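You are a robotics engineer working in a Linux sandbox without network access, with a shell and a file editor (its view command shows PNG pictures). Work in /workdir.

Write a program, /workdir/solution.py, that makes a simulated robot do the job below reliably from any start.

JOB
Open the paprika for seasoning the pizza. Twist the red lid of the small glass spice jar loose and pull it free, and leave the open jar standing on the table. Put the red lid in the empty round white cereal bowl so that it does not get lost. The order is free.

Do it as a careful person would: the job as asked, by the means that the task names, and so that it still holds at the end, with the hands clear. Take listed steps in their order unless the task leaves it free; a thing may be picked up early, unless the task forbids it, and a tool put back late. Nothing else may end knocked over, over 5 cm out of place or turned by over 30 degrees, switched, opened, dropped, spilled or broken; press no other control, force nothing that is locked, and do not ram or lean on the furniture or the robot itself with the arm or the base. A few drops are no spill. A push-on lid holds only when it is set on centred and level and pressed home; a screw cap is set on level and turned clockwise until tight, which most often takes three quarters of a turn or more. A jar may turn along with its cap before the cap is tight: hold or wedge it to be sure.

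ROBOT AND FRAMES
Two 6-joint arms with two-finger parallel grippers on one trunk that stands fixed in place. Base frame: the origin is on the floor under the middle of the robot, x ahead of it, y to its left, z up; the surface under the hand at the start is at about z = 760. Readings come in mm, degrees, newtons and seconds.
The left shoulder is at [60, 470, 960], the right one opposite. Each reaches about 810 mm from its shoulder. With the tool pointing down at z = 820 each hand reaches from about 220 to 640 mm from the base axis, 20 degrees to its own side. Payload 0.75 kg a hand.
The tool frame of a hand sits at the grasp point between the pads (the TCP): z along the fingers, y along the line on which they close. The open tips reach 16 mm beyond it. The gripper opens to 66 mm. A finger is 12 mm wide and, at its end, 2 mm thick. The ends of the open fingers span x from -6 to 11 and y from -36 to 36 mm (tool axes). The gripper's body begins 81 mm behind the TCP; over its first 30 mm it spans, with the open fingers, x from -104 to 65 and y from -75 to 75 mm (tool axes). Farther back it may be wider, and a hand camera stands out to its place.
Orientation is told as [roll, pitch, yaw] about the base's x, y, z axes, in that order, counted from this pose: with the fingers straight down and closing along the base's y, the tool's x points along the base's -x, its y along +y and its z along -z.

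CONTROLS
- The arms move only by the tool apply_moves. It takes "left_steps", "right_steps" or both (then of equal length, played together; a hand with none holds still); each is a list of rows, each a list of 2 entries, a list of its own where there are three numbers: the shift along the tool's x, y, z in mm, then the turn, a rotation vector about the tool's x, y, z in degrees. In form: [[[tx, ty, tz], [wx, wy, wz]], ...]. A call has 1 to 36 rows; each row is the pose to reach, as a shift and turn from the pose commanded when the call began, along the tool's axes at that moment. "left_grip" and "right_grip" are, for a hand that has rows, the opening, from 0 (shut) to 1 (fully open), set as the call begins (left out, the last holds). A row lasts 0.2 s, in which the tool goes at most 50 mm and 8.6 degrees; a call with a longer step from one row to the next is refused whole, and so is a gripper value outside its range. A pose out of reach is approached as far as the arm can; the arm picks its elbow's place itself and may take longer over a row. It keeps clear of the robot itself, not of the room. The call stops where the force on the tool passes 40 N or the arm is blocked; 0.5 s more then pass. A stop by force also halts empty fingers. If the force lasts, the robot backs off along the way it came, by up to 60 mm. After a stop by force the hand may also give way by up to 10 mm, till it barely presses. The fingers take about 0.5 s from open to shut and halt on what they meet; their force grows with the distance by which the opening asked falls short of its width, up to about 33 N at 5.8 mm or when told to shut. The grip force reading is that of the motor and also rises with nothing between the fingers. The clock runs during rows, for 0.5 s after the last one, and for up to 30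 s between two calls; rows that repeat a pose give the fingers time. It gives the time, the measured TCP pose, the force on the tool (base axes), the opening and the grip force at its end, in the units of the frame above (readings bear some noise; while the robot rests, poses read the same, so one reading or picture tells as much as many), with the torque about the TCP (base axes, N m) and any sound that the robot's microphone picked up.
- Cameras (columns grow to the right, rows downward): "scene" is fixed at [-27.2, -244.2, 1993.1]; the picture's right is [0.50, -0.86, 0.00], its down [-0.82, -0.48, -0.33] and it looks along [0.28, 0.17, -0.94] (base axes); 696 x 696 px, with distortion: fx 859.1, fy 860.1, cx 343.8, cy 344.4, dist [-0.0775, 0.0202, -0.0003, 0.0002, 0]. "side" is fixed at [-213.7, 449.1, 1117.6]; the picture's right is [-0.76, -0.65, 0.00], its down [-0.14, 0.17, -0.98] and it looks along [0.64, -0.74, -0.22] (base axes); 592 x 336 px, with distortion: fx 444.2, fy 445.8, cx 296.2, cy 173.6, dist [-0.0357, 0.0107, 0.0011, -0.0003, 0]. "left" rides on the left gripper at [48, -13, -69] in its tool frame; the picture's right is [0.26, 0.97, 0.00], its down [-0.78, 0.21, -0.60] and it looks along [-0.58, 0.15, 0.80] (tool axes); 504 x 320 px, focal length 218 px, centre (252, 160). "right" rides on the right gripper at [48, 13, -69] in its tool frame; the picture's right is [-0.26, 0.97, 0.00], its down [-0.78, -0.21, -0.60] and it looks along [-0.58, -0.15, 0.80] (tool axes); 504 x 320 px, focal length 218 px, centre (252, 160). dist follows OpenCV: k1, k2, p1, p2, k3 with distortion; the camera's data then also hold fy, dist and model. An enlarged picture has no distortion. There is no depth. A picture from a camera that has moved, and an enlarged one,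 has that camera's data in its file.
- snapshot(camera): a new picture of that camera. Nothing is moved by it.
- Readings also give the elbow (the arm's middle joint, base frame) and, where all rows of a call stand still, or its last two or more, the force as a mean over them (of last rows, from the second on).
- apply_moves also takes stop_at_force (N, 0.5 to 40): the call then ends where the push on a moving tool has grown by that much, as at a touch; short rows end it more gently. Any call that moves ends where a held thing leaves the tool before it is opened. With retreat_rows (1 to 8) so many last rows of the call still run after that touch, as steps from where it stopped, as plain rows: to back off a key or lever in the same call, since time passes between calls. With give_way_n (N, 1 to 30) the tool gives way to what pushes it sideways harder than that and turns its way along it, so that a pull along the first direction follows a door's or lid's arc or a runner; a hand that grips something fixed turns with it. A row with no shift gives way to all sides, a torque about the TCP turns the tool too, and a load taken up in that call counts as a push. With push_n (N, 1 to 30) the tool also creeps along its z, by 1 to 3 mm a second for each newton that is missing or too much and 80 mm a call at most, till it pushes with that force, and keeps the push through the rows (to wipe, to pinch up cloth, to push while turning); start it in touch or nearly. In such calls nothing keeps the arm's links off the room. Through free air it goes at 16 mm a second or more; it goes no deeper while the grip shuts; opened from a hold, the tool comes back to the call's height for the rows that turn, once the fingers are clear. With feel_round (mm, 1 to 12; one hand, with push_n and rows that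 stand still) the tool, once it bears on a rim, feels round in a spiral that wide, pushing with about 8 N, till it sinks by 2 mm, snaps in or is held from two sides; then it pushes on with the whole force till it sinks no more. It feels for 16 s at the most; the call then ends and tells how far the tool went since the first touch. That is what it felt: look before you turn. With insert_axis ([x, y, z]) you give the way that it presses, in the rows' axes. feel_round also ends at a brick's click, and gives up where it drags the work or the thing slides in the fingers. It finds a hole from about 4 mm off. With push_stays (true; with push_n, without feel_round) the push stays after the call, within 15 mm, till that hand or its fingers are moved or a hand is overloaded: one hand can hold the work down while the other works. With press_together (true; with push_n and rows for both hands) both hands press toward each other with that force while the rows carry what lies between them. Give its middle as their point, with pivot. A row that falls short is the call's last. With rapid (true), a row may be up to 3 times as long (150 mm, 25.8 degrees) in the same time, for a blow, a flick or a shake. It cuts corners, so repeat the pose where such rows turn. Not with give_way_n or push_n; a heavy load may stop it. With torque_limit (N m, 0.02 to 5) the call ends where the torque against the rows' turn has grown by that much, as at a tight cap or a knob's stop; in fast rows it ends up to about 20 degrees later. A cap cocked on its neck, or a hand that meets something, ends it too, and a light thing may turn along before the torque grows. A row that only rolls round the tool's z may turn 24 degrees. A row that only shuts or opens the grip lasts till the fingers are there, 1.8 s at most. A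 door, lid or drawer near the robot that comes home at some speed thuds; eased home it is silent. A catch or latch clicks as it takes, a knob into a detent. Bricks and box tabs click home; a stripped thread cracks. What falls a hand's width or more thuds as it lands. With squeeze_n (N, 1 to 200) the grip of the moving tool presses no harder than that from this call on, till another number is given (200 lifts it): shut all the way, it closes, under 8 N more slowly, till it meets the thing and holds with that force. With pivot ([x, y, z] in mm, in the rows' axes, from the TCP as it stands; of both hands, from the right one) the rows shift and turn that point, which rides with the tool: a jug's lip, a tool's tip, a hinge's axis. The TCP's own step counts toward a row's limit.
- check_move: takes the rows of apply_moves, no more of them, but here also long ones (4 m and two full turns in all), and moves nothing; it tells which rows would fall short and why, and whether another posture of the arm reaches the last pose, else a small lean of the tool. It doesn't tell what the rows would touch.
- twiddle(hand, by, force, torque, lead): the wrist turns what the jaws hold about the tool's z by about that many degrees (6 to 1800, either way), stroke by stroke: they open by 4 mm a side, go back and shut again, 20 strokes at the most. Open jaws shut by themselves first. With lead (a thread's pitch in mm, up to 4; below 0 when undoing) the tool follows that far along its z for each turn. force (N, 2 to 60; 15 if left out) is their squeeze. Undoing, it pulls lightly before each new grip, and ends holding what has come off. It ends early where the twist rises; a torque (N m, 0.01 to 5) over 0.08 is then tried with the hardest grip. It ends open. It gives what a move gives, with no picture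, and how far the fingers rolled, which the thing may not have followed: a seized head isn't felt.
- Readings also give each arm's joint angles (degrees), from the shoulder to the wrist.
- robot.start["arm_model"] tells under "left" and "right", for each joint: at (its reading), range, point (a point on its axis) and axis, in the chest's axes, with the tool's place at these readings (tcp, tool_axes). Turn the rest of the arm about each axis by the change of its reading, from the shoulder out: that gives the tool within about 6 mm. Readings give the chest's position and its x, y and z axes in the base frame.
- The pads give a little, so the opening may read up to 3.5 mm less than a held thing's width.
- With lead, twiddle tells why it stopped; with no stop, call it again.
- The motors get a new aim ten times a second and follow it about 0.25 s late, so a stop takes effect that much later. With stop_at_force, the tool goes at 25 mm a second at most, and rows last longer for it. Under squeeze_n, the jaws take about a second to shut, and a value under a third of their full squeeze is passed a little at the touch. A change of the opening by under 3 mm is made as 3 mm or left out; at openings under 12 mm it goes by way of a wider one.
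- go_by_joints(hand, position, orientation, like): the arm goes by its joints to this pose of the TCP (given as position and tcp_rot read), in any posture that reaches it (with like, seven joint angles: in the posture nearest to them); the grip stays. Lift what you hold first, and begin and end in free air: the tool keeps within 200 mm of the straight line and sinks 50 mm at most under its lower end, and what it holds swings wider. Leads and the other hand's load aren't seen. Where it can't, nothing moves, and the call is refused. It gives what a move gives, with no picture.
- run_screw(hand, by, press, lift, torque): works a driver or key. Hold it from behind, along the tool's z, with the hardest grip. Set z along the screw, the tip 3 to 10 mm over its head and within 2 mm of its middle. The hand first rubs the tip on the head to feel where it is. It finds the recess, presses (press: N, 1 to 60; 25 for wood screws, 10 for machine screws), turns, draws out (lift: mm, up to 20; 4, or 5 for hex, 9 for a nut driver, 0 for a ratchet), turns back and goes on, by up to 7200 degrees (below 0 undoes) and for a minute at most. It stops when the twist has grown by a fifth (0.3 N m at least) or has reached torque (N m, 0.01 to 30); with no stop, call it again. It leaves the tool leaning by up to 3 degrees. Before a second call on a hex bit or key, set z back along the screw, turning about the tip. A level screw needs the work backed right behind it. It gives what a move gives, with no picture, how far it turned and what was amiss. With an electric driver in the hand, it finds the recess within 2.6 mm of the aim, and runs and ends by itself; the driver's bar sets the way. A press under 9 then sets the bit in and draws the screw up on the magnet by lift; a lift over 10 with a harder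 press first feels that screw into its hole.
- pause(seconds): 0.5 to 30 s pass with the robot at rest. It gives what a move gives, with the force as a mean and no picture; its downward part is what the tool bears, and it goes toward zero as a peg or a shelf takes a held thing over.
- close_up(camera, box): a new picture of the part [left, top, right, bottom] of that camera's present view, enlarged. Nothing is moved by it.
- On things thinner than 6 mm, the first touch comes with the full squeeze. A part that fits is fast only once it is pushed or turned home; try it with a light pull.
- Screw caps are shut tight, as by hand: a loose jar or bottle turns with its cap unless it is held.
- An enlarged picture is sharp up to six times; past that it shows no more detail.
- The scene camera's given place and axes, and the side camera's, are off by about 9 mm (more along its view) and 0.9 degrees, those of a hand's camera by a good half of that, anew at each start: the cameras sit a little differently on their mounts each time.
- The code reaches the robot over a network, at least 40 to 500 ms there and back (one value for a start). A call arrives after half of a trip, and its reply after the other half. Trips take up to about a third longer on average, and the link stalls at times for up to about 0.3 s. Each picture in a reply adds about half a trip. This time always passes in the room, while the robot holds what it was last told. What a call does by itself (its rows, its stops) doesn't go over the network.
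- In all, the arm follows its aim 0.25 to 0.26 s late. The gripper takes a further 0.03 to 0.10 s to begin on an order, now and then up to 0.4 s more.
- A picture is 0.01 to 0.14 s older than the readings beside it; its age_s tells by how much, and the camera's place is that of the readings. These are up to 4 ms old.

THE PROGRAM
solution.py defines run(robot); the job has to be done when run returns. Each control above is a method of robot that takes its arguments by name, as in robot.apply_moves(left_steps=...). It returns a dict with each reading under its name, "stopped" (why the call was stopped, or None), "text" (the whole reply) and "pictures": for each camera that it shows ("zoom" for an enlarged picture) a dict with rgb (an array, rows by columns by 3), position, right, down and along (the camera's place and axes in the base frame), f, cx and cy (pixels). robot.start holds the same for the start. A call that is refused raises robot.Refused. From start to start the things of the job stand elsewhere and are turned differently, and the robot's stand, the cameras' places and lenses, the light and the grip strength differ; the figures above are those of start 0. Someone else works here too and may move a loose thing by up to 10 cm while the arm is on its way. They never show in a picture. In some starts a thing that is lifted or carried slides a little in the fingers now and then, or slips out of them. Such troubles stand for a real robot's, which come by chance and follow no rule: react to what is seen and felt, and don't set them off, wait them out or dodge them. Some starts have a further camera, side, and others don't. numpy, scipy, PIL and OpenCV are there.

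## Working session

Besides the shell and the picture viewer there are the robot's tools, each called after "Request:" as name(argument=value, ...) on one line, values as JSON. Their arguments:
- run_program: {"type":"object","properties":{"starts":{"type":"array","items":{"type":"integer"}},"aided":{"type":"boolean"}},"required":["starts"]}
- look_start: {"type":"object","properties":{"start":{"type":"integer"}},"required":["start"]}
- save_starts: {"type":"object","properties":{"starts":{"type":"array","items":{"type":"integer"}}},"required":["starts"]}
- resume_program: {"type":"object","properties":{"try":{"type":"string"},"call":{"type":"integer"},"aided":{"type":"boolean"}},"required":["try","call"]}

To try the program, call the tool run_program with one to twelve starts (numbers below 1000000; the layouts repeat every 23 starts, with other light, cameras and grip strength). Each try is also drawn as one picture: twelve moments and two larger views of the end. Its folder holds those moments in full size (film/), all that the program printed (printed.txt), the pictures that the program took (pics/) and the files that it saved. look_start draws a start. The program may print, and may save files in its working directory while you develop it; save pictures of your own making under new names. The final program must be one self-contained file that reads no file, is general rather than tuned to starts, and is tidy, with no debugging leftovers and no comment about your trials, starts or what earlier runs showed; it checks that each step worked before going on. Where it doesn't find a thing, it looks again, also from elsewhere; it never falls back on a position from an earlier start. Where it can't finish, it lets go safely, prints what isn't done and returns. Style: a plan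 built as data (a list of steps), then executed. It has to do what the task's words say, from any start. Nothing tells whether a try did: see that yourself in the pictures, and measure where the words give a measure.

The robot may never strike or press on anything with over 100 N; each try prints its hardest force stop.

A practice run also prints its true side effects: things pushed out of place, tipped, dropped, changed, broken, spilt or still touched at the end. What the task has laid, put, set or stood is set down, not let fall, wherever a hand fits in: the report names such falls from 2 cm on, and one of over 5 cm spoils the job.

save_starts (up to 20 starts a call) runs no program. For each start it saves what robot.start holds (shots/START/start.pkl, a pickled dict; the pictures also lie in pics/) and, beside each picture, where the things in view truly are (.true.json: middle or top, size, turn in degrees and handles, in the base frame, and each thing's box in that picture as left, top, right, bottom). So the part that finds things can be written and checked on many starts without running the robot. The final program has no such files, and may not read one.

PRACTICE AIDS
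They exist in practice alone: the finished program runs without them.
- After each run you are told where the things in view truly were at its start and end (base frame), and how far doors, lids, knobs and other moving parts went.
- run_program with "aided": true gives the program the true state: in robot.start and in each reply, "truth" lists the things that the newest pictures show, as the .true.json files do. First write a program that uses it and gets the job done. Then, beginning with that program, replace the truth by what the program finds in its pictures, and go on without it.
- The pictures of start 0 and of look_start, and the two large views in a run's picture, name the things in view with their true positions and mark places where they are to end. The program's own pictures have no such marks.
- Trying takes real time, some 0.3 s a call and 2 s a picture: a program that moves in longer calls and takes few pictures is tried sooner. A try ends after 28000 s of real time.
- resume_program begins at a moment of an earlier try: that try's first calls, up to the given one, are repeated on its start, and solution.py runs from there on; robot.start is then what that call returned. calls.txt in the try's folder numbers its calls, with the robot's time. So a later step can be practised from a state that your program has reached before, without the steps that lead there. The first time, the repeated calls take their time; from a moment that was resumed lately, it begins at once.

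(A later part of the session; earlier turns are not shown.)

```bash
cd /workdir && wc -l src/* && cat build.sh && cat src/e_job*
```

```text
  128 src/a_geometry.py
  242 src/b_vision.py
  101 src/c_planning.py
  190 src/d_robot.py
  287 src/e_job.py
  948 total
#!/bin/bash
cd /workdir
cat src/a_geometry.py > solution.py; printf '\n\n' >> solution.py; cat src/b_vision.py >> solution.py; printf '\n\n' >> solution.py
cat src/c_planning.py src/d_robot.py src/e_job.py >> solution.py
[ "$1" = final ] || cat dev/wrap.py >> solution.py
python3 -c "import ast;ast.parse(open('/workdir/solution.py').read())" && wc -l solution.py
# ---------------------------------------------------------------- the job

Step = namedtuple("Step", "goal action")
SURVEY = {"right": ((0, 150), (0, 65)), "left": ((55, 65), (0, 150), (-55, 65))}
BOWL_STATIONS = (((-60, 0, 130), 55), ((-46, 0, 95), 20), ((-34, 0, 70), 15))


class Job:
    """What is known about the jar, the lid and the bowl, and the steps that act on them."""

    def __init__(self, robot):
        self.body = Body(robot)
        self.arms = {side: Arm(self.body, side) for side in SHOULDERS}
        self.holder, self.twister = self.arms["left"], self.arms["right"]
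        self.fixed_cameras = [camera for camera in ("scene", "side") if camera in robot.start["pictures"]]
        self.lid_is = "on the jar"
        self.turned = 0
        self.lid_seen = self.jar_seen = self.bowl_seen = None
        self.jar = self.bowl = self.surroundings = self.tactic = None

    # ---- looking

    def view(self, camera):
        return self.arms[camera].look() if camera in self.arms else View(self.body.picture(camera))

    def park(self, lookout=LOOKOUTS[0]):
        for arm in self.arms.values():
            arm.park(lookout)

    def find(self, shape, height, cameras):
        """A clear sighting by a fixed camera, or one on which two cameras agree, or None."""
        likely = []
        for camera in cameras:
            view = self.view(camera)
            fit = scan(view, shape, height)
            if fit.quality > CLEARLY_SEEN and camera in self.fixed_cameras:
                return Sighting(shape, camera, view, fit.centre)
            if fit.quality > LIKELY_SEEN:
                likely.append(Sighting(shape, camera, view, fit.centre))
        return next((a for a, b in itertools.combinations(likely, 2) if apart(a.centre, b.centre) < 45), None)

    def search(self, shape, height):
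        """Look for a shape with the arms at one lookout after another; at last with the hands' cameras too."""
        for cameras, lookout in itertools.product((self.fixed_cameras, [*self.fixed_cameras, *self.arms]), LOOKOUTS):
            self.park(lookout)
            sighting = self.find(shape, height, cameras)
            if sighting:
                self.park()
                return sighting
        raise Trouble(f"the {shape.name} is nowhere to be seen")

    def survey(self):
        """Look at the lid from several sides to learn where there is room; false if it is not on the jar."""
        self.lid_seen = self.search(LID, LID_ON_JAR)
        sightings, lid = [], self.lid_seen.centre
        for side, stations in SURVEY.items():
            arm = self.arms[side]
            if arm.mount is None:
                arm.look()
            for swing, back in stations:
                pose = vantage(side, lid, swing, back)
                if pose:
                    arm.move(*pose)
                    with suppress(Trouble):
                        sightings.append(arm.sight(LID, lid, 60))
                        lid = np.mean([seen.centre for seen in sightings], 0) * LEVEL + LID_ON_JAR * UP
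            arm.park()
        if len(sightings) < 2:
            return False
        self.check_unmoved()
        self.jar, self.jar_seen = lid, self.lid_seen
        edge = table_edge(self.view("scene"), self.lid_seen.centre) + lid[0] - self.lid_seen.centre[0]
        self.surroundings = Surroundings(lid, edge, [self.lid_seen, *sightings])
        return True

    def look_around(self):
        """Find the bowl, and find out where the lid is."""
        self.bowl_seen = self.search(BOWL, BOWL_RIM)
        self.bowl = self.bowl_seen.centre
        if self.lid_is == "in hand":
            return
        loose = self.turned > THREAD_TURN
        if loose and attempt(self.check_lid):
            self.lid_is = "in the bowl"
        elif self.survey():
            self.lid_is = "on the jar"
            self.tactic = choose_tactic(self.surroundings, self.jar)
        else:
            require(loose, "the hands' cameras do not find the lid")
            self.lid_is = "on the table"

    def check_unmoved(self):
        """The room for the hands was measured with the lid and the bowl where a fixed camera saw them."""
        for seen in (self.lid_seen, self.bowl_seen):
            if seen.camera in self.fixed_cameras:
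                now = spot(self.view(seen.camera), seen.shape, seen.centre, 140, 140)
                require(now.quality < CLEARLY_SEEN or apart(now.centre, seen.centre) < 25,
                        f"the {seen.shape.name} was moved")

    def check_lid(self):
        """Look down into the bowl."""
        arm, pose = self.twister, vantage("right", self.bowl, 0, 45)
        require(pose, "the bowl is out of reach")
        arm.move(*pose)
        arm.sight_lying(arm.sight(BOWL, self.bowl, 55).centre + (9 - BOWL_DEPTH) * UP, 36)
        self.park()

    def check_jar(self):
        """The open jar is clear glass; it shows by hiding the table behind it."""
        _, camera, _, top = self.jar_seen
        require(self.view(camera).sees_past(JAR + top, top).mean() < 0.6, "the jar is not seen standing in its place")

    # ---- opening the jar

    def fetch_jar(self):
        """Take the jar from above and move it just clear of the table, never pressing down on the way."""
        (_, side, axes), shift = self.tactic.carry, self.tactic.shift
        arm = self.arms[side]
        arm.move(self.jar - 160 * axes[:, 2], axes)
        lid = arm.close_in(self.jar, axes, (100, 0, 55), (40, 0, 15))
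        arm.take(lid - CARRY_BELOW_LID * UP, "jar")
        self.check_unmoved()
        hover = arm.tcp[2] + 12
        for _ in range(6):
            if arm.tcp[2] < hover - 5:
                arm.move(arm.aim + (hover - arm.tcp[2]) * UP, step=10, rest=1)
        legs = math.ceil(np.linalg.norm(shift) / 18)
        for _ in range(legs):
            arm.move(arm.aim + shift / legs + max(hover - arm.tcp[2], 0) * UP, step=9, rest=0)
            arm.check_hold("jar")
        arm.release()
        arm.park()
        before = self.lid_seen
        now = spot(self.view(before.camera), LID, before.centre + shift, 45, 45)
        require(now.quality > LID.enough, "the jar is not seen where it was set down")
        self.jar = self.jar + now.centre - before.centre
        self.lid_seen = self.jar_seen = before._replace(centre=now.centre)

    def hold_jar(self):
        arm, axes = self.holder, tool(self.tactic.heading, HOLDER_LEAN)
        ahead = axes[:, 2]
        arm.travel(self.jar - 130 * ahead + 59 * UP, axes, -1)
        lid = arm.close_in(self.jar, axes, (130, 0, 75), (60, -5, 20))
        self.check_unmoved()
        arm.take(lid - HOLD_BELOW_LID * UP - PAD_AHEAD * ahead, "jar")

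    def unscrew(self):
        """Turn the lid in strokes, with a new grip for each, until it lifts off."""
        arm, stroke = self.twister, self.tactic.stroke
        first, last = tool(stroke.start, stroke.lean), tool(stroke.start + stroke.span, stroke.lean)
        arm.move(self.jar - 120 * first[:, 2] + 35 * UP, first)
        lid = arm.close_in(self.jar, first, (80, 15, 55), (40, 10, 15))
        upright = None
        for _ in range(MOST_STROKES):
            lid = arm.close_in(lid, first, (20, 8, 15))
            upright = lid if upright is None else upright
            arm.take(lid - PAD_AHEAD * first[:, 2], "lid")
            self.turned += stroke.span
            arm.move(arm.aim + PAD_AHEAD * (first - last)[:, 2] + (upright - lid) * LEVEL, last, turn=4)
            self.holder.check_hold("jar")
            if self.turned > THREAD_TURN and self.pull_lid():
                return
            arm.release()
            arm.move(lid - 25 * last[:, 2] + 40 * UP, rest=0)
            arm.move(lid - 35 * first[:, 2] + 40 * UP, first, rest=0)
        raise Trouble("the lid does not come loose")

    def pull_lid(self):
        """Lift the lid by stages; false as soon as the jar comes along."""
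        arm = self.twister
        aim, lid_height, jar_height = arm.aim, arm.tcp[2], self.holder.tcp[2]
        for lift in (20, 32, 44, 56, 70):
            arm.move(aim + lift * UP, step=6)
            arm.check_hold("lid")
            if self.holder.tcp[2] > jar_height + 2.5:
                break
            if arm.tcp[2] > lid_height + 18:
                self.lid_is = "in hand"
                return True
        arm.move(aim, step=6)
        return False

    def release_jar(self):
        self.holder.release()
        self.holder.park()

    # ---- placing the lid

    def clearance(self, points):
        """The room around the open jar, which topples easily and so gets the widest berth."""
        return min(clear_of(points, self.jar_seen.centre + 5 * UP, 22) - 23, clear_of(points, self.bowl, 75),
                   self.surroundings.clearance(points) + 14)

    def pick_up_lid(self):
        arm, lid = self.twister, self.search(LID, LID_ON_TABLE).centre
        cost, _, axes = best_grasp([arm.side], [lid], -10, self.clearance)
        require(cost < math.inf, "there is no room to grasp the lid")
        ahead = axes[:, 2]
        arm.move(lid - 220 * ahead + 30 * UP, axes)
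        for back, span in ((140, 60), (90, 24), (55, 18)):
            arm.move(lid - back * ahead, step=20)
            lid = arm.sight_lying(lid, span)
        arm.reach((lid - 8 * ahead) * LEVEL + (TABLE + 32) * UP)
        arm.touch_down(35)
        arm.grip(0)
        arm.check_hold("lid")
        self.lid_is = "in hand"
        arm.move(arm.aim - 90 * ahead + 20 * UP, step=12, rest=0)

    def carry_lid(self):
        arm = self.twister
        cost, _, axes = best_grasp([arm.side], [self.bowl], BOWL_DEPTH - 24, lambda points: math.inf)
        require(cost < math.inf, "the bowl is out of reach")
        over = self.bowl - axes @ BOWL_STATIONS[0][0]
        over[2] = self.bowl[2] + 130
        arm.move(arm.aim + max(over[2] - arm.aim[2], 0) * UP, step=15, rest=0)
        arm.move(over, axes, step=20)
        arm.check_hold("lid")

    def lay_lid(self):
        arm = self.twister
        for offset, span in BOWL_STATIONS:
            arm.move(self.bowl - arm.aim_axes @ offset, step=20)
            arm.check_hold("lid")
            self.bowl = arm.sight(BOWL, self.bowl, span).centre
        arm.lay_down(self.bowl - BOWL_DEPTH * UP)
        self.lid_is = "let go"
        arm.withdraw()

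    def put_lid_aside(self):
        """Lay a lid that cannot go into the bowl on the freest patch of table beside the jar."""
        arm, ring = self.twister, self.jar * LEVEL + 120 * RING[::2] + TABLE * UP
        places = ring[ring[:, 0] > self.surroundings.nearest_x]
        for floor in sorted(places, key=lambda place: -self.clearance(place[None])):
            cost, _, axes = best_grasp([arm.side], [floor], -20, self.clearance)
            if cost < math.inf:
                arm.move(floor + 200 * UP, axes)
                arm.move(floor + 130 * UP)
                arm.lay_down(floor)
                self.lid_is = "on the table"
                return

    def let_go(self):
        """Release the jar and clear both hands; a lid that is in hand stays there."""
        if self.lid_is == "in hand" and not self.twister.holds():
            self.lid_is = "dropped"
        for arm in (self.twister, self.holder):
            if arm is self.holder or self.lid_is != "in hand":
                attempt(arm.release)
            if not attempt(arm.park):
                attempt(arm.park)


def build_plan(job):
    """The steps that are left to do, from where things now are."""
    plan = []
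    if job.lid_is == "on the jar":
        if job.tactic.carry:
            plan.append(Step("stand the jar where both hands can work on it", job.fetch_jar))
        plan += [Step("hold the jar", job.hold_jar),
                 Step("twist the lid loose and pull it free", job.unscrew)]
    if job.lid_is == "on the table":
        plan.append(Step("pick up the lid", job.pick_up_lid))
    if job.lid_is != "in the bowl":
        plan += [Step("carry the lid over to the bowl", job.carry_lid),
                 Step("let go of the jar", job.release_jar),
                 Step("lay the lid in the bowl", job.lay_lid),
                 Step("check that the lid lies in the bowl", job.check_lid)]
    return plan + [Step("check that the open jar stands", job.check_jar)]


def run(robot):
    job = Job(robot)
    plan = [Step("open the jar and lay its lid in the bowl", None)]
    for _ in range(ATTEMPTS):
        if attempt(job.look_around):
            plan = build_plan(job)
            while plan and attempt(plan[0].action):
                plan.pop(0)
            if not plan:
                print("Done: the open jar stands on the table and its lid lies in the bowl.")
                return
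        job.let_go()
    if job.lid_is == "in hand":
        attempt(job.put_lid_aside)
        job.let_go()
    print("Not done:", "; ".join(step.goal for step in plan) + ".")
```

```bash
cd /workdir && cat src/d_robot* && cat src/c_planning*
```

```text
# ---------------------------------------------------------------- robot

LOOKOUTS = [{side: (np.array([x, sign * y, z]), tool(-sign * heading, lean))
             for side, sign in (("left", 1), ("right", -1))}
            for x, y, z, heading, lean in ((290.0, 370.0, 1010.0, 45, 10),
                                           (290.0, 130.0, 1070.0, 10, 5),
                                           (330.0, 540.0, 1040.0, 45, 25))]


class Body:
    """The robot and its latest readings."""

    def __init__(self, robot):
        self.robot = robot
        self.readings = robot.start

    def do(self, control, **arguments):
        try:
            reply = getattr(self.robot, control)(**arguments)
        except self.robot.Refused as refusal:
            raise Trouble(f"the robot refused {control}: {refusal}") from None
        if "left_position" in reply:
            self.readings = reply
        return reply

    def picture(self, camera):
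        return self.do("snapshot", camera=camera)["pictures"][camera]


class Arm:
    """One arm. Its soft joints leave the tool off its aim, so both poses are kept."""

    def __init__(self, body, side):
        self.body, self.side = body, side
        self.aim, self.aim_axes = self.tcp, self.axes
        self.mount = None
        self.taken_at = math.inf

    def reading(self, name):
        return self.body.readings[f"{self.side}_{name}"]

    @property
    def tcp(self):
        return np.array(self.reading("position"))

    @property
    def axes(self):
        return Rotation.from_euler("xyz", self.reading("tcp_rot"), degrees=True).as_matrix() @ tool(0, 0)

    @property
    def gap(self):
        return self.reading("finger_gap")

    @property
    def lag(self):
        return self.aim - self.tcp

    def arrive(self, reply, tcp, axes):
        self.aim, self.aim_axes = (self.tcp, self.axes) if reply["stopped"] else (tcp, axes)
        require(not reply["stopped"], f"the {self.side} arm was stopped: {reply['stopped']}")

    def move(self, tcp, axes=None, step=30, turn=7, rest=2, **options):
        """Aim at a pose along a straight line, in rows of about step and turn."""
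        axes = self.aim_axes if axes is None else axes
        shift = self.aim_axes.T @ (tcp - self.aim)
        twist = Rotation.from_matrix(self.aim_axes.T @ axes).as_rotvec(degrees=True)
        count = min(math.ceil(max(np.linalg.norm(shift) / step, np.linalg.norm(twist) / turn, 1)), 36 - rest)
        shares = np.minimum(np.arange(1, count + rest + 1) / count, 1)
        options[f"{self.side}_steps"] = [[(share * shift).tolist(), (share * twist).tolist()] for share in shares]
        self.arrive(self.body.do("apply_moves", **options), tcp, axes)

    def reach(self, tcp):
        """Move slowly so that the tool itself, rather than its aim, comes to a place."""
        self.move(tcp + self.lag, step=10)

    def grip(self, opening):
        self.move(self.aim, rest=4, **{f"{self.side}_grip": opening})

    def travel(self, tcp, axes, wrist_sign=1):
        """Cross free air to a pose, by way of the joints if the wrist has to bend the other way."""
        angles = Rotation.from_matrix(axes @ tool(0, 0)).as_euler("xyz", degrees=True)
        like = posture(self.side, tcp, axes, wrist_sign)
        require(like, f"the {self.side} arm cannot reach its place")

        def by_joints():
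            reply = self.body.do("go_by_joints", hand=self.side, position=tcp.tolist(),
                                 orientation=angles.tolist(), like=like)
            self.arrive(reply, tcp, axes)

        if wrist_sign * self.reading("joint angles")[5] > 0:
            self.move(tcp, axes)
        elif not attempt(by_joints):
            self.move(self.aim + 40 * UP)
            by_joints()

    def withdraw(self):
        """Rise into free air: straight up at first, then also back along the fingers."""
        if self.tcp[2] < FREE_AIR - 30:
            self.move(self.aim + 50 * UP, step=12, rest=0)
            way = UP - self.aim_axes[:, 2]
            self.move(self.aim + way * max(FREE_AIR - self.aim[2], 0) / way[2], step=20, rest=0)

    def park(self, lookout=LOOKOUTS[0]):
        if not np.array_equal(self.aim, lookout[self.side][0]):
            self.withdraw()
            self.travel(*lookout[self.side])

    def look(self):
        """The hand camera's view, corrected by the camera's seat once the open fingers have shown it."""
        self.body.do("pause", seconds=0.5)
        picture = self.body.picture(self.side)
        if self.mount is None and self.gap > 64:
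            quality, *mount = fit_mount(View(picture), self.tcp, self.axes)
            self.mount = mount if quality > 0.85 else None
        shift, twist = self.mount or np.zeros((2, 3))
        return View(picture, self.axes @ shift, spin(self.axes @ twist))

    def sight(self, shape, near, span):
        """Sight a shape by this arm's own readings; if it does not show, look again from farther off."""
        view = self.look()
        fit = fit_shape(view, shape, near, span)
        if fit.quality <= shape.enough:
            self.move(self.aim - 45 * self.aim_axes[:, 2], step=20)
            view = self.look()
            fit = fit_shape(view, shape, near, span + 10)
        require(fit.quality > shape.enough, f"the {shape.name} is not seen where it was")
        return Sighting(shape, self.side, view, fit.centre)

    def sight_lying(self, near, span):
        """Where a lid that lies at a known height is, whichever way up."""
        fit = spot(self.look(), LID, near, span, span)
        require(fit.quality > 0.4, "the lid is not seen lying there")
        return fit.centre

    def close_in(self, lid, axes, *stations):
        """Sight the lid from ever nearer stations: back along the fingers, up, and the span to search."""
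        for back, up, span in stations:
            self.move(lid - back * axes[:, 2] + up * UP, axes, step=20)
            lid = self.sight(LID, lid, span).centre
        return lid

    def take(self, place, name):
        """Come down to a place in two steps and shut the fingers on the jar or the lid."""
        self.reach(place + 0.4 * (self.tcp - place))
        self.reach(place)
        self.taken_at = self.aim[2]
        self.grip(0)
        self.check_hold(name)

    def holds(self):
        return 12 < self.gap < 45

    def check_hold(self, name):
        require(self.holds(), f"the {name} is not between the fingers")

    def touch_down(self, depth):
        """Sink in short steps, by depth at the most, until a floor holds up two of them in a row; then ease off.

        The joints' friction alone can hold up a single step.
        """
        heights = [math.inf, self.tcp[2]]
        for _ in range(math.ceil(depth / 5)):
            self.move(self.aim - 5 * UP)
            heights.append(self.tcp[2])
            if heights[-3] - heights[-1] < 3.5:
                break
        self.hang(3)
        self.taken_at = self.aim[2]

    def hang(self, slack):
        """Aim so far below where the tool is."""
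        self.move(self.aim - (self.lag[2] + slack) * UP, step=6)

    def release(self):
        """Open the fingers. What they have lifted may have slid in them, so it is first let down by feel."""
        if self.holds() and self.aim[2] > self.taken_at + 1:
            self.hang(STICTION)
            self.touch_down(self.aim[2] - self.taken_at + 10)
        self.grip(1)

    def lay_down(self, floor):
        for height in (75, 32):
            self.reach(floor + height * UP)
        self.touch_down(35)
        self.check_hold("lid")
        self.grip(0.8)
        self.move(self.aim + 90 * UP, step=12, rest=0)
        self.grip(1)


# ---------------------------------------------------------------- planning

Stroke = namedtuple("Stroke", "cost lean start span")
Grasp = namedtuple("Grasp", "cost side axes")
Tactic = namedtuple("Tactic", "cost shift heading stroke carry")

JAR = lathe((22, -70), (22, -30), (19, 5))
HOLDING_WAY = ((130, 110), (130, 51), (60, 46), (30, 15), (0, 0))


def crowding(room):
    """The cost of passing things so closely. They are mapped larger than they are, so a graze is the last resort."""
    return math.inf if room < -10 else 4 * max(0, 28 - room) + 300 * (room < 4)


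def clear_of(points, top, radius):
    """How far points stay from an upright cylinder."""
    return np.maximum(np.linalg.norm((points - top)[:, :2], axis=1) - radius, points[:, 2] - top[2]).min()


def hand_room(clearance, side, places, axes, wrist_sign):
    """A hand's least clearance at these places; there is none if one of them is out of its reach."""
    if not all(posture(side, tcp, axes, wrist_sign) for tcp in places):
        return -math.inf
    hand = HAND @ axes.T
    return clearance(np.vstack([hand[hand[:, 2] < 90] + tcp for tcp in places]))


def strokes_at(lid):
    """The strokes that the right arm can make on a lid there, cheapest first.

    A stroke that draws the wrist in makes the soft shoulder sag, so it costs more.
    """
    outward = bearing("right", lid)
    strokes = []
    for lean in (38, 45):
        reachable = {heading for heading in range(0, 171, 10)
                     if posture("right", lid + 10 * UP, tool(heading, lean), 1)}
        for start, span in itertools.product(reachable, (60, 50, 40)):
            if reachable.issuperset(range(start, start + span + 1, 10)):
                cost = (60 - span) + max(0, outward - start - 5) + (lean - 38) / 2
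                strokes.append(Stroke(cost, lean, start, span))
    return sorted(strokes)


def best_grasp(sides, way, below, clearance):
    """The best grasp from above, so far below the lid, that comes in, follows the lid's way and leaves."""
    options = []
    for side, lean, swing in itertools.product(sides, range(8, 57, 6), range(-90, 91, 15)):
        axes = tool(bearing(side, np.mean(way, 0)) + swing, lean)
        places = [place - below * UP for place in way]
        places += [place - back * axes[:, 2] for place in (way[0], way[-1]) for back in (55, 110)]
        room = hand_room(clearance, side, places, axes, 1)
        options.append(Grasp(crowding(room) + abs(swing) / 5 + abs(lean - 20) / 3, side, axes))
    return min(options, key=lambda option: option.cost)


def best_carry(surroundings, lid, shift):
    way = [lid + share * shift for share in np.linspace(0, 1, 10)]
    grasp = best_grasp(SHOULDERS, way, CARRY_BELOW_LID, surroundings.clearance)
    jar_room = surroundings.clearance(np.vstack([JAR + place for place in way[2:]])) - 3
    return grasp._replace(cost=grasp.cost + crowding(jar_room))


def choose_tactic(surroundings, lid):
    """Where to stand the jar for the twisting, from which side to hold it, and with which stroke."""
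    options = []
    for shift in grid((200, 20), (200, 20), (0, 1)).reshape(-1, 3):
        distance = np.linalg.norm(shift)
        strokes = strokes_at(lid + shift) if lid[0] + shift[0] >= surroundings.nearest_x else []
        here = []
        for heading in range(-160, 51, 10):
            stroke = next((s for s in strokes if 120 <= s.start - heading <= 240 - s.span), None)
            if stroke:
                axes = tool(heading, HOLDER_LEAN)
                way = [lid + shift - back * axes[:, 2] + (up - HOLD_BELOW_LID) * UP for back, up in HOLDING_WAY]
                cost = stroke.cost + crowding(hand_room(surroundings.clearance, "left", way, axes, -1))
                cost += abs(stroke.start + stroke.span / 2 - heading - 180) / 10 + 0.2 * distance + 25 * (distance > 0)
                here.append(Tactic(cost, shift, heading, stroke, None))
        options += sorted(here, key=lambda tactic: tactic.cost)[:1]
    best = Tactic(math.inf, None, None, None, None)
    for tactic in sorted(options, key=lambda tactic: tactic.cost):
        if tactic.cost < best.cost and tactic.shift.any():
            carry = best_carry(surroundings, lid, tactic.shift)
            tactic = tactic._replace(cost=tactic.cost + carry.cost, carry=carry)
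        if tactic.cost < best.cost:
            best = tactic
    require(best.cost < math.inf, "there is no room to hold the jar")
    return best


def vantage(side, point, swing, back):
    """A pose from which a hand's camera looks at a point from back before it, as steeply as the arm allows."""
    for lean, share in itertools.product((3, 12, 21, 30, 39, 48), (1, 0.5, 0)):
        axes = tool(bearing(side, point) + share * swing, lean)
        tcp = point - (back + 2 * lean) * unit(axes[:, 2] * LEVEL) + (max(160, FREE_AIR + 20 - point[2]) - lean) * UP
        if posture(side, tcp, axes, 1):
            return tcp, axes
    return None
```

```bash
cd /workdir && cat src/a_geometry* && cat src/b_vision*
```

```text
"""Twist the red lid off the spice jar, lay it in the white bowl and leave the jar standing.

The left hand holds the jar from the side. The right hand leans in from above and turns the
lid in strokes. Lengths are in mm and angles in degrees, in the robot's base frame.
"""
import itertools
import math
from collections import namedtuple
from contextlib import suppress

import cv2
import numpy as np
from scipy.ndimage import distance_transform_edt, label
from scipy.optimize import least_squares
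from scipy.spatial.transform import Rotation

TABLE = 760.0
LID_ON_JAR = TABLE + 94
LID_ON_TABLE = TABLE + 9
BOWL_RIM = TABLE + 68
BOWL_DEPTH = 60
FREE_AIR = TABLE + 205
HOLD_BELOW_LID = 51
CARRY_BELOW_LID = 30
HOLDER_LEAN = 65
PAD_AHEAD = 5
STICTION = 10
THREAD_TURN = 270
MOST_STROKES = 16
ATTEMPTS = 6

SHOULDERS = {"left": np.array([60.0, 470.0, 960.0]), "right": np.array([60.0, -470.0, 960.0])}
UPPER_ARM, FOREARM, HAND_LENGTH, ELBOW_OFFSET = 305.9, 300.0, 199.7, 11.23
EASY_REACH = 552
UP = np.array([0.0, 0.0, 1.0])
LEVEL = 1 - UP
RING = np.array([[math.cos(a), math.sin(a), 0.0] for a in np.arange(48) * math.pi / 24])


class Trouble(Exception):
    """A step did not work."""


def require(condition, complaint):
    if not condition:
        raise Trouble(complaint)


def attempt(action):
    """Whether an action goes through without trouble."""
    try:
        action()
    except Trouble as trouble:
        print(f"Trouble: {trouble}.")
        return False
    return True


# ---------------------------------------------------------------- geometry

def spin(vector):
    return Rotation.from_rotvec(vector, degrees=True).as_matrix()


def tool(heading, lean):
    """Tool axes with the fingers leaning from straight down toward a heading, closing level."""
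    ch, sh = math.cos(math.radians(heading)), math.sin(math.radians(heading))
    cl, sl = math.cos(math.radians(lean)), math.sin(math.radians(lean))
    return np.array([[-cl * ch, -sh, sl * ch], [-cl * sh, ch, sl * sh], [-sl, 0.0, -cl]])


def bearing(side, point):
    x, y, _ = point - SHOULDERS[side]
    return math.degrees(math.atan2(y, x))


def apart(a, b):
    """Distance in the plane of the table."""
    return math.hypot(a[0] - b[0], a[1] - b[1])


def grid(*spans):
    """All points of a centred grid, given as (half width, step) for each axis."""
    axes = [np.arange(-int(half / step), int(half / step) + 1) * step for half, step in spans]
    return np.stack(np.meshgrid(*axes, indexing="ij"), -1).astype(float)


def lathe(*profile):
    return np.vstack([RING * radius + UP * height for radius, height in profile])


def block(*ranges):
    axes = [np.linspace(low, high, math.ceil((high - low) / 12) + 1) for low, high in ranges]
    return np.stack(np.meshgrid(*axes), -1).reshape(-1, 3)


HAND = np.vstack([
    block((-6, 11), (-40, 40), (4, 16)),
    block((-15, 18), (-50, 50), (-20, -8)),
    block((-30, 27), (-62, 62), (-72, -36)),
    block((-22, 17), (-77, 77), (-103, -72)),
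    block((38, 63), (-24, 24), (-97, -72)),
    block((-119, -65), (-22, 22), (-143, -99)),
    block((-45, 25), (-40, 40), (-235, -110)),
])


def posture(side, tcp, axes, wrist_sign):
    """Joint angles for a pose, or None near the arm's limits or with a straight wrist."""
    wrist = tcp - HAND_LENGTH * axes[:, 2] - SHOULDERS[side]
    reach = np.linalg.norm(wrist)
    if not 200 < reach < EASY_REACH:
        return None
    azimuth = math.degrees(math.atan2(wrist[1], wrist[0]))
    rise = math.degrees(math.asin(wrist[2] / reach)
                        + math.acos((UPPER_ARM ** 2 + reach ** 2 - FOREARM ** 2) / (2 * UPPER_ARM * reach)))
    bend = math.degrees(math.acos((reach ** 2 - UPPER_ARM ** 2 - FOREARM ** 2) / (2 * UPPER_ARM * FOREARM)))
    seen = wrist_sign * tool(azimuth, 90 + rise - bend).T @ axes
    swing = math.degrees(math.atan2(seen[1, 2], seen[0, 2]))
    pitch = math.degrees(math.acos(np.clip(wrist_sign * seen[2, 2], -1, 1)))
    roll = math.degrees(math.atan2(seen[2, 1], -seen[2, 0]))
    if not 16 < pitch < 98 or max(abs(swing), abs(roll)) > 150:
        return None
    mirror = 1 if side == "right" else -1
    return [mirror * azimuth, 90 - rise - ELBOW_OFFSET, 0.0, bend + ELBOW_OFFSET,
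            mirror * swing, wrist_sign * pitch, mirror * roll]


# ---------------------------------------------------------------- vision

Shape = namedtuple("Shape", "name body colour inner outer enough")
Fit = namedtuple("Fit", "centre quality")
Sighting = namedtuple("Sighting", "shape camera view centre")

LID = Shape("lid", lathe((19.4, -9), (19.4, 7), (18, 9)), "red", 15, 27, 0.55)
BOWL = Shape("bowl", lathe((75, 0)), "white", 69, 81, 0.33)
CLEARLY_SEEN, LIKELY_SEEN = 0.88, 0.7
CELL = 3


class View:
    """A picture with its camera's geometry and colour masks."""

    def __init__(self, picture, shift=0.0, twist=np.eye(3)):
        self.eye = np.array(picture["position"], float) + shift
        self.axes = np.array([picture[key] for key in ("right", "down", "along")], float) @ twist.T
        self.focal = np.array([picture["f"], picture.get("fy", picture["f"])])
        self.centre = np.array([picture["cx"], picture["cy"]])
        self.lens = list(picture.get("dist", (0, 0)))[:2]
        self.rgb = cv2.GaussianBlur(picture["rgb"].astype(np.float32), (0, 0), 0.8)
        self.size = np.array(self.rgb.shape[1::-1])
        red, green, blue = self.rgb.transpose(2, 0, 1)
        light = self.rgb.max(2)
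        tint = 1 - self.rgb.min(2) / np.maximum(light, 1)
        hue = (green - blue) / np.maximum(red - self.rgb.min(2), 1)
        warm = (red == light) & (red > 45)
        self.masks = {"red": warm & (tint > 0.14) & (abs(hue) < np.minimum(0.2, 0.65 * tint)),
                      "wood": warm & (tint > 0.55) & (hue > 0.2) & (hue < 0.55),
                      "white": (tint < 0.35) & (light > 135),
                      "pale": (tint < 0.45) & (light > 190)}

    def project(self, points):
        local = (points - self.eye) @ self.axes.T
        flat = local[..., :2] / np.maximum(local[..., 2:], 1e-3)
        square = np.minimum((flat * flat).sum(-1, keepdims=True), 2)
        return flat * (1 + self.lens[0] * square + self.lens[1] * square ** 2) * self.focal + self.centre

    def scale(self, point):
        """Pixels to the millimetre at a point."""
        return self.focal[0] / np.linalg.norm(point - self.eye)

    def inside(self, pixels, border=1):
        return ((pixels > border) & (pixels < self.size - border)).all(-1)

    def pick(self, image, pixels):
        index = np.clip(pixels, 0, self.size - 1).astype(int)
        return image[index[..., 1], index[..., 0]]

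    def shows(self, mask, pixels):
        return self.pick(mask, pixels) & self.inside(pixels)

    def sees_past(self, points, near):
        """Which of the points near a place have a patch of bare table behind them."""
        width = 2 * max(1, round(5 * self.scale(near))) + 1
        brush = cv2.getStructuringElement(cv2.MORPH_ELLIPSE, (width, width))
        return self.shows(cv2.erode(self.masks["wood"].astype(np.uint8), brush) > 0, self.project(points))

    def edges(self, pixels, normals, reach):
        """Where the colour changes along each normal, and by how much."""
        steps = np.arange(-reach, reach + 0.01, 0.25)
        at = (pixels[:, None] + normals[:, None] * steps[:, None] - 0.5).astype(np.float32)
        colour = cv2.remap(self.rgb, at[..., 0], at[..., 1], cv2.INTER_LINEAR, borderMode=cv2.BORDER_REPLICATE)
        first = colour[:, :4].mean(1, keepdims=True)
        change = colour[:, -4:].mean(1, keepdims=True) - first
        contrast = np.linalg.norm(change, axis=2)
        share = ((colour - first) * change).sum(2) / np.maximum(contrast, 1) ** 2
        last = len(steps) - 1 - (share < 0.5)[:, ::-1].argmax(1)
        return pixels + normals * (steps[last] + 0.125)[:, None], contrast[:, 0]


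def unit(vectors):
    return vectors / np.maximum(np.linalg.norm(vectors, axis=-1, keepdims=True), 1e-9)


def fingertip_edges():
    """Points along three edges of each open fingertip, in the tool frame."""
    outer, front, back = np.array([[8.5, 34.4, 16], [8.5, 32.4, 16], [-1.1, 32.4, 16]])
    front_run, back_run = np.array([[0.21, 0.41, -1], [-0.344, 0.09, -1]])
    runs = [np.linspace(outer + 20 * front_run, outer + 2 * front_run, 10),
            np.linspace(0.8 * front + 0.2 * back, 0.2 * front + 0.8 * back, 10),
            np.linspace(back + 2 * back_run, back + 24 * back_run, 10)]
    return np.array([run * [1, side, 1] for side in (-1, 1) for run in runs])


def fit_mount(view, tcp, axes):
    """A hand camera's true seat, from its own fingertips: quality, shift and twist in the tool frame."""
    points = fingertip_edges() @ axes.T + tcp
    along = view.project(points[:, -1]) - view.project(points[:, 0])
    normals = np.repeat(unit(along[:, ::-1] * [1, -1] * np.repeat([1, -1], 3)[:, None]), 10, 0)
    points = points.reshape(-1, 3)
    light = np.log(view.rgb[..., 0] + 20)
    shifts = grid((15, 1), (11, 1), (15, 1.5)).reshape(-1, 3) @ axes.T
    pixels = view.project(points - shifts[:, None])
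    step = view.pick(light, pixels + 2 * normals) - view.pick(light, pixels - 2 * normals)
    seat = np.append(shifts[np.minimum(step, 0.8).mean(1).argmax()], np.zeros(3))

    def place(x):
        return view.project((points - view.eye - x[:3]) @ spin(x[3:]) + view.eye)

    for reach in (5, 3.5):
        found = view.edges(place(seat), normals, reach)[0]
        result = least_squares(lambda x: np.append(((found - place(x)) * normals).sum(1), x[3:]),
                               seat, loss="soft_l1", f_scale=0.4)
        seat = result.x
    return np.mean(abs(result.fun[:-3]) < 0.8), axes.T @ seat[:3], axes.T @ seat[3:]


def outline(view, body, count):
    """Evenly spaced points on a convex body's silhouette, and their outward normals in the picture."""
    pixels = view.project(body)
    order = cv2.convexHull(pixels.astype(np.float32), returnPoints=False)[:, 0]
    order = np.append(order, order[0])
    along = np.append(0, np.cumsum(np.linalg.norm(np.diff(pixels[order], axis=0), axis=1)))
    at = np.linspace(0, along[-1], count, endpoint=False)
    points = np.stack([np.interp(at, along, column) for column in body[order].T], 1)
    pixels = view.project(points)
    return points, unit((np.roll(pixels, -1, 0) - np.roll(pixels, 1, 0))[:, ::-1] * [1, -1])


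def rim_evidence(inner_hit, outer_hit, inner_colour, outer_colour):
    """From 0 to 1: the right colour inside an outline, and something else outside it."""
    contrast = np.linalg.norm(inner_colour - outer_colour, axis=-1)
    return inner_hit * np.where(outer_hit, np.minimum(contrast / 70, 1), 1)


def spot(view, shape, middle, half_depth, half_width):
    """The place in a level area where a round shape shows best."""
    area = grid((half_depth + shape.outer, CELL), (half_width + shape.outer, CELL), (0, 1))[:, :, 0] + middle
    pixels = view.project(area)
    colour, hit = view.pick(view.rgb, pixels), view.pick(view.masks[shape.colour], pixels)
    filled = view.shows(view.masks[shape.colour] | view.masks["pale"], pixels)
    margin = shape.outer // CELL

    def beside(image, offset):
        return np.roll(image, -np.round(offset[:2] / CELL).astype(int), (0, 1))[margin:-margin, margin:-margin]

    rim = fill = 0.0
    for way in RING[::2]:
        inner, outer = way * shape.inner, way * shape.outer
        own = beside(hit, inner) | beside(hit, inner + CELL * way) & beside(filled, inner)
        rim = rim + rim_evidence(own, beside(hit, outer), beside(colour, inner), beside(colour, outer))
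        fill = fill + beside(filled, 0.6 * inner)
    score = np.minimum(rim, fill) / len(RING[::2])
    best = np.unravel_index(cv2.GaussianBlur(score, (0, 0), 0.6).argmax(), score.shape)
    return Fit(area[margin:, margin:][best], score[best])


def scan(view, shape, height):
    """The best place for a shape at this height in the whole work area."""
    return spot(view, shape, np.array([450.0, -30.0, height]), 300, 500)


def snap(view, shape, start, span, probe):
    """Slide and tilt a silhouette onto the picture's edges: the fit, and the share of it that bounds the colour."""
    mask, pose = view.masks[shape.colour], np.append(start, [0, 0])
    own_or_glare = mask | view.masks["pale"]
    for reach in (1.6 * probe, 3.5):
        tilt = spin([*pose[3:], 0])
        points, normals = outline(view, shape.body @ tilt.T + pose[:3], 48)
        local = (points - pose[:3]) @ tilt
        found, contrast = view.edges(view.project(points), normals, reach)
        goes_on = view.pick(mask, found + 3 * normals)
        use = contrast > np.where(goes_on, 35, 15)
        use &= view.inside(found, 3) & view.pick(own_or_glare, found - 3 * normals)

        def error(x):
            return ((found - view.project(local @ spin([*x[3:], 0]).T + x[:3])) * normals).sum(1) * use

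        def misfit(x):
            return np.concatenate([np.arcsinh(2 * error(x)) / 2, (x[:3] - start) / (2 * span), x[3:] / 6])

        pose = least_squares(misfit, pose).x
    on_edge = use & (abs(error(pose)) < 1.2)
    return Fit(pose[:3], on_edge.mean()), np.mean(on_edge & ~goes_on)


def fit_shape(view, shape, near, span):
    """Fit a silhouette within about span of a place; the quality is the share of it that is seen.

    One face of a thing can pass for the whole thing farther off, so the best guess at each depth is tried.
    """
    if not view.inside(view.project(near), -view.size[1] / 4):
        return Fit(near, 0.0)
    mask, rise = view.masks[shape.colour], 0.6 * span + 6
    ahead = unit(near - view.eye)
    across = unit(np.cross(view.axes[1], ahead))
    probe = max(2.5, 0.05 * shape.outer * view.scale(near))
    step = max(0.7 * probe / view.scale(near), span / 28)
    depth_step = min(step * np.linalg.norm(near - view.eye) / shape.outer, span / 3)
    shifts = grid((1.4 * span, depth_step), (span, step), (span, step)).reshape(-1, 3)
    shifts = shifts @ [ahead, across, np.cross(ahead, across)]
    shifts = shifts[abs(shifts[:, 2]) < rise]
    points, normals = outline(view, shape.body + near, 32)
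    pixels = view.project(points + shifts[:, None])
    inner, outer = pixels - probe * normals, pixels + probe * normals
    score = rim_evidence(view.shows(mask, inner), view.pick(mask, outer),
                         view.pick(view.rgb, inner), view.pick(view.rgb, outer)).mean(1)
    fits = [(0.0, Fit(near, 0.0))]
    for guesses, scores in zip(np.array_split(near + shifts, 4), np.array_split(score, 4)):
        if scores.max() > max(0.3, 0.6 * score.max()):
            fit, bounding = snap(view, shape, guesses[scores.argmax()], span, probe)
            if apart(fit.centre, near) < 1.5 * span and abs(fit.centre[2] - near[2]) < rise:
                fits.append((fit.quality + bounding, fit))
    return max(fits, key=lambda ranked: ranked[0])[1]


def table_edge(view, lid):
    """The x of the table's near edge: the first sharp change of colour from the lid toward the robot, if any."""
    area = grid((150, 3), (200, 6), (0, 1))[:, :, 0] + [lid[0] - 180, 0, TABLE]
    colour = np.log(view.pick(view.rgb, view.project(area)) + 10)
    change = np.percentile(np.linalg.norm(colour[4:] - colour[:-4], axis=-1), 40, axis=1)
    return area[2:-2, 0, 0][change > 0.3].max(initial=-math.inf)


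class Surroundings:
    """The room around the lid: whatever no view sees bare table behind is taken to be solid."""

    STEP = 7

    def __init__(self, lid, edge, sightings):
        """Each view is aligned on the lid; specks that lie wholly beside it belong to the jar."""
        voxels = grid((280, self.STEP), (280, self.STEP), (77, self.STEP)) + [*lid[:2], TABLE + 87]
        solid = voxels[..., 0] > edge
        for seen in sightings:
            solid &= ~seen.view.sees_past(voxels + seen.centre - lid, seen.centre)
        distance = np.linalg.norm((voxels - lid)[..., :2], axis=-1)
        solid &= (distance > 42) & (voxels[..., 2] < TABLE + 92)
        blobs = label(solid)[0]
        solid &= np.isin(blobs, blobs[distance > 72])
        solid = np.maximum.accumulate(solid[..., ::-1], axis=2)[..., ::-1]
        self.corner = voxels[0, 0, 0]
        self.room = (distance_transform_edt(~solid) - distance_transform_edt(solid)) * self.STEP
        self.nearest_x = min(edge + 55, lid[0]) if math.isfinite(edge) else lid[0]

    def clearance(self, points):
        """The least distance from the points to anything solid; negative within it."""
        index = np.clip(np.round((points - self.corner) / self.STEP), 0, np.array(self.room.shape) - 1)
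        return self.room[tuple(index.astype(int).T)].min()
```

```bash
cd /workdir && cat dev/wrap.py dev/touch.py dev/fingers.py dev/ed.py dev/sm.py; ls; ls tries | tail -15
```

```text
# ---- development logging
import pickle, sys as _sys
np.set_printoptions(precision=1, suppress=True, linewidth=200)
_LOG, _T = [], []
def _strip(r):
    r = dict(r)
    if r.get("pictures"): r["pictures"] = {k: {a: b for a, b in p.items() if a != "rgb"} for k, p in r["pictures"].items()}
    return r
def _who():
    f = _sys._getframe(2); names = []
    while f:
        if f.f_code.co_name not in ("do", "run", "_run", "attempt", "move", "picture", "call", "<module>", "<genexpr>", "<listcomp>", "<lambda>") and "solution" in f.f_code.co_filename: names.append(f.f_code.co_name)
        f = f.f_back
    return ".".join(names[::-1])
class _Proxy:
    def __init__(s, r):
        s._r = r; s.start = r.start; s.Refused = r.Refused; _LOG.append(("start", {}, _strip(r.start), "", {}))
    def __getattr__(s, name):
        def call(**k):
            r = getattr(s._r, name)(**k); _LOG.append((name, k, _strip(r), _who(), {})); return r
        return call
def _note(key, value): _LOG[-1][4].setdefault(key, []).append(value)
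def _tap(name, pick):
    fn = globals()[name]
    def tapped(*a, **k):
        out = fn(*a, **k); _note(name, pick(a, out)); return out
    globals()[name] = tapped
_tap("fit_shape", lambda a, o: (a[1].name, np.array(a[2]), (a[3], .6*a[3]+6), np.array(o.centre), float(o.quality), a[0].eye, a[0].axes))
_tap("spot", lambda a, o: (a[1].name, np.array(o.centre), float(o.quality)))
_tap("fit_mount", lambda a, o: o)
_tap("choose_tactic", lambda a, o: (a[0].corner, a[0].room.astype(np.float16), a[1], o.cost, o.shift, o.heading, tuple(o.stroke), o.carry and tuple(o.carry)))
_arrive = Arm.arrive
def _arrived(self, reply, tcp, axes):
    _note("aim", (self.side, np.array(tcp), axes)); return _arrive(self, reply, tcp, axes)
Arm.arrive = _arrived
_run = run
def run(robot):
    try: _run(_Proxy(robot))
    finally: pickle.dump(_LOG, open("log.pkl", "wb"))
import sys,glob; sys.path.insert(0,'/workdir/dev')
from tr import *
rows=[]
for run in sorted(sum((glob.glob(f'/workdir/runs/{p}*') for p in sys.argv[1:]),[])):
    L=pickle.load(open(run+'/log.pkl','rb')); prev=None; tac=None; d=[]; f=[]; fr=[]
    for i,(n,k,r,who,notes) in enumerate(L):
        for t in notes.get('choose_tactic',[]): tac=tac or t
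        if 'left_position' not in r or n=='snapshot': continue
        if who.startswith('unscrew.take.reach') and prev is not None:
            d.append(np.linalg.norm(np.array(r['left_position'])-prev['left_position'])); f.append(np.linalg.norm(np.array(r['left_ft_force'])-prev['left_ft_force'])); fr.append(np.linalg.norm(r['right_ft_force']))
        prev=r
    if d: rows.append((tac[6][2]-tac[5],tac[6][1],tac[6][3],round(max(d),1),round(max(f),1),round(max(fr)),run.split('start')[-1]))
import itertools
for key,g in itertools.groupby(sorted(rows),key=lambda r:r[:3]):
    g=list(g); print(key,len(g),'moved/dF/FR:',[r[3:] for r in g if r[3]>0.3 or r[4]>1.5],'max FR',max(r[5] for r in g))
import numpy as np,math
from scipy.spatial import cKDTree
exec(open('/workdir/src/a_geometry.py').read())
def finger(g,L=75):
    P=[]
    for d in np.arange(0,L,1.0):
        x0,x1=-6-.344*d,11+.21*d; y0=g/2-.6; y1=y0+2+.41*d
        for x in np.linspace(x0,x1,int(x1-x0)+2):
            P+=[(x,y0,16-d),(x,y1,16-d)]
        for y in np.linspace(y0,y1,int(y1-y0)+2):
            P+=[(x0,y,16-d),(x1,y,16-d)]
    P=np.array(P); return np.vstack([P,P*[1,-1,1]])
def holder(below=51,lean=65,ahead=5):
    A=tool(0,lean); return cKDTree(finger(41,95)@A.T-below*UP-ahead*A[:,2])
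def clear(T,diff,lean,g,up=0,ahead=5):
    A=tool(diff,lean); return T.query(finger(g,40)@A.T-ahead*A[:,2]+up*UP)[0].min()
T=holder()
print('diff      ',*(f'{d:4d}' for d in range(100,181,10)))
for lean in (38,45):
  for g,up,ah in ((66,0,5),(56,0,5),(52,0,5),(66,3,5),(56,3,5),(52,3,5),(56,0,9),(38,0,5)):
    print(f'l{lean} g{g} u{up} a{ah}',*(f'{clear(T,d,lean,g,up,ah):4.0f}' for d in range(100,181,10)))
T=holder(54)
for g,up,ah in ((66,0,5),(54,2,5)): print(f'h54 g{g} u{up} a{ah}',*(f'{clear(T,d,38,g,up,ah):4.0f}' for d in range(100,181,10)))
A,B,C,D,J=[f'/workdir/src/{n}.py' for n in 'a_geometry b_vision c_planning d_robot e_job'.split()]
def sub(path,a,b,cnt=1):
    s=open(path).read(); assert s.count(a)>=1,(path,a); open(path,'w').write(s.replace(a,b,cnt))
def between(path,a,b,new):
    s=open(path).read(); i=s.index(a); j=s.index(b,i+1) if b else len(s); open(path,'w').write(s[:i]+new+s[j:])
"""summary of runs: sm.py prefix"""
import sys,glob,pickle,numpy as np
sys.path.insert(0,'/workdir/dev')
from tr import *
for run in sorted(glob.glob(f'/workdir/runs/{sys.argv[1]}_start*'),key=lambda s:int(s.split('start')[-1])):
    try: L=pickle.load(open(run+'/log.pkl','rb'))
    except Exception: print(run,'no log'); continue
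    out=[run.split('/')[-1]]; last={}; tilt=0; q={}; F=0; strokes=0
    for i,(n,k,r,who,notes) in enumerate(L):
        for t in notes.get('choose_tactic',[]): out.append(f"[c{t[3]:.0f} sh{v(t[4][:2])} h{t[5]} st{t[6][1:]} {t[7][1] if t[7] else ''}]")
        for f in notes.get('fit_shape',[]):
            key=f[0][0]+':'+who.split('.')[0][:5]; q[key]=min(q.get(key,1),f[4])
        for side,p,R in notes.get('aim',[]):
            F=max(F,np.linalg.norm(r[side+'_ft_force']))
            if r['stopped']: out.append(f"STOP@{i}:{who}:{r['stopped'][:50]}")
        if who.endswith('unscrew.take.grip'): strokes+=1
        if r.get('sound'): out.append(f"SOUND@{i}:{r['sound']}")
        if n in('snapshot','start'):
            for m,t in true(r).items():
                if m=='spice jar': tilt=max(tilt,t['tilt'])
                if m in('spice jar','small bowl','salt shaker'):
                    if m in last and np.linalg.norm(np.array(t['centre'])-last[m][1])>12: out.append(f"{m[-4:]}{v(np.array(t['centre'])-last[m][1])}@{last[m][0]}-{i}:{who.split('.')[0]}")
                    last[m]=(i,np.array(t['centre']))
    print(*out,f'strokes {strokes} tilt {tilt} F {F:.0f}',' '.join(f'{k}{x:.2f}' for k,x in q.items() if x<0.65))
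build.sh
dev
pics
runs
shots
solution.py
src
start0
tbl.pyls: cannot access 'tries': No such file or directory
```

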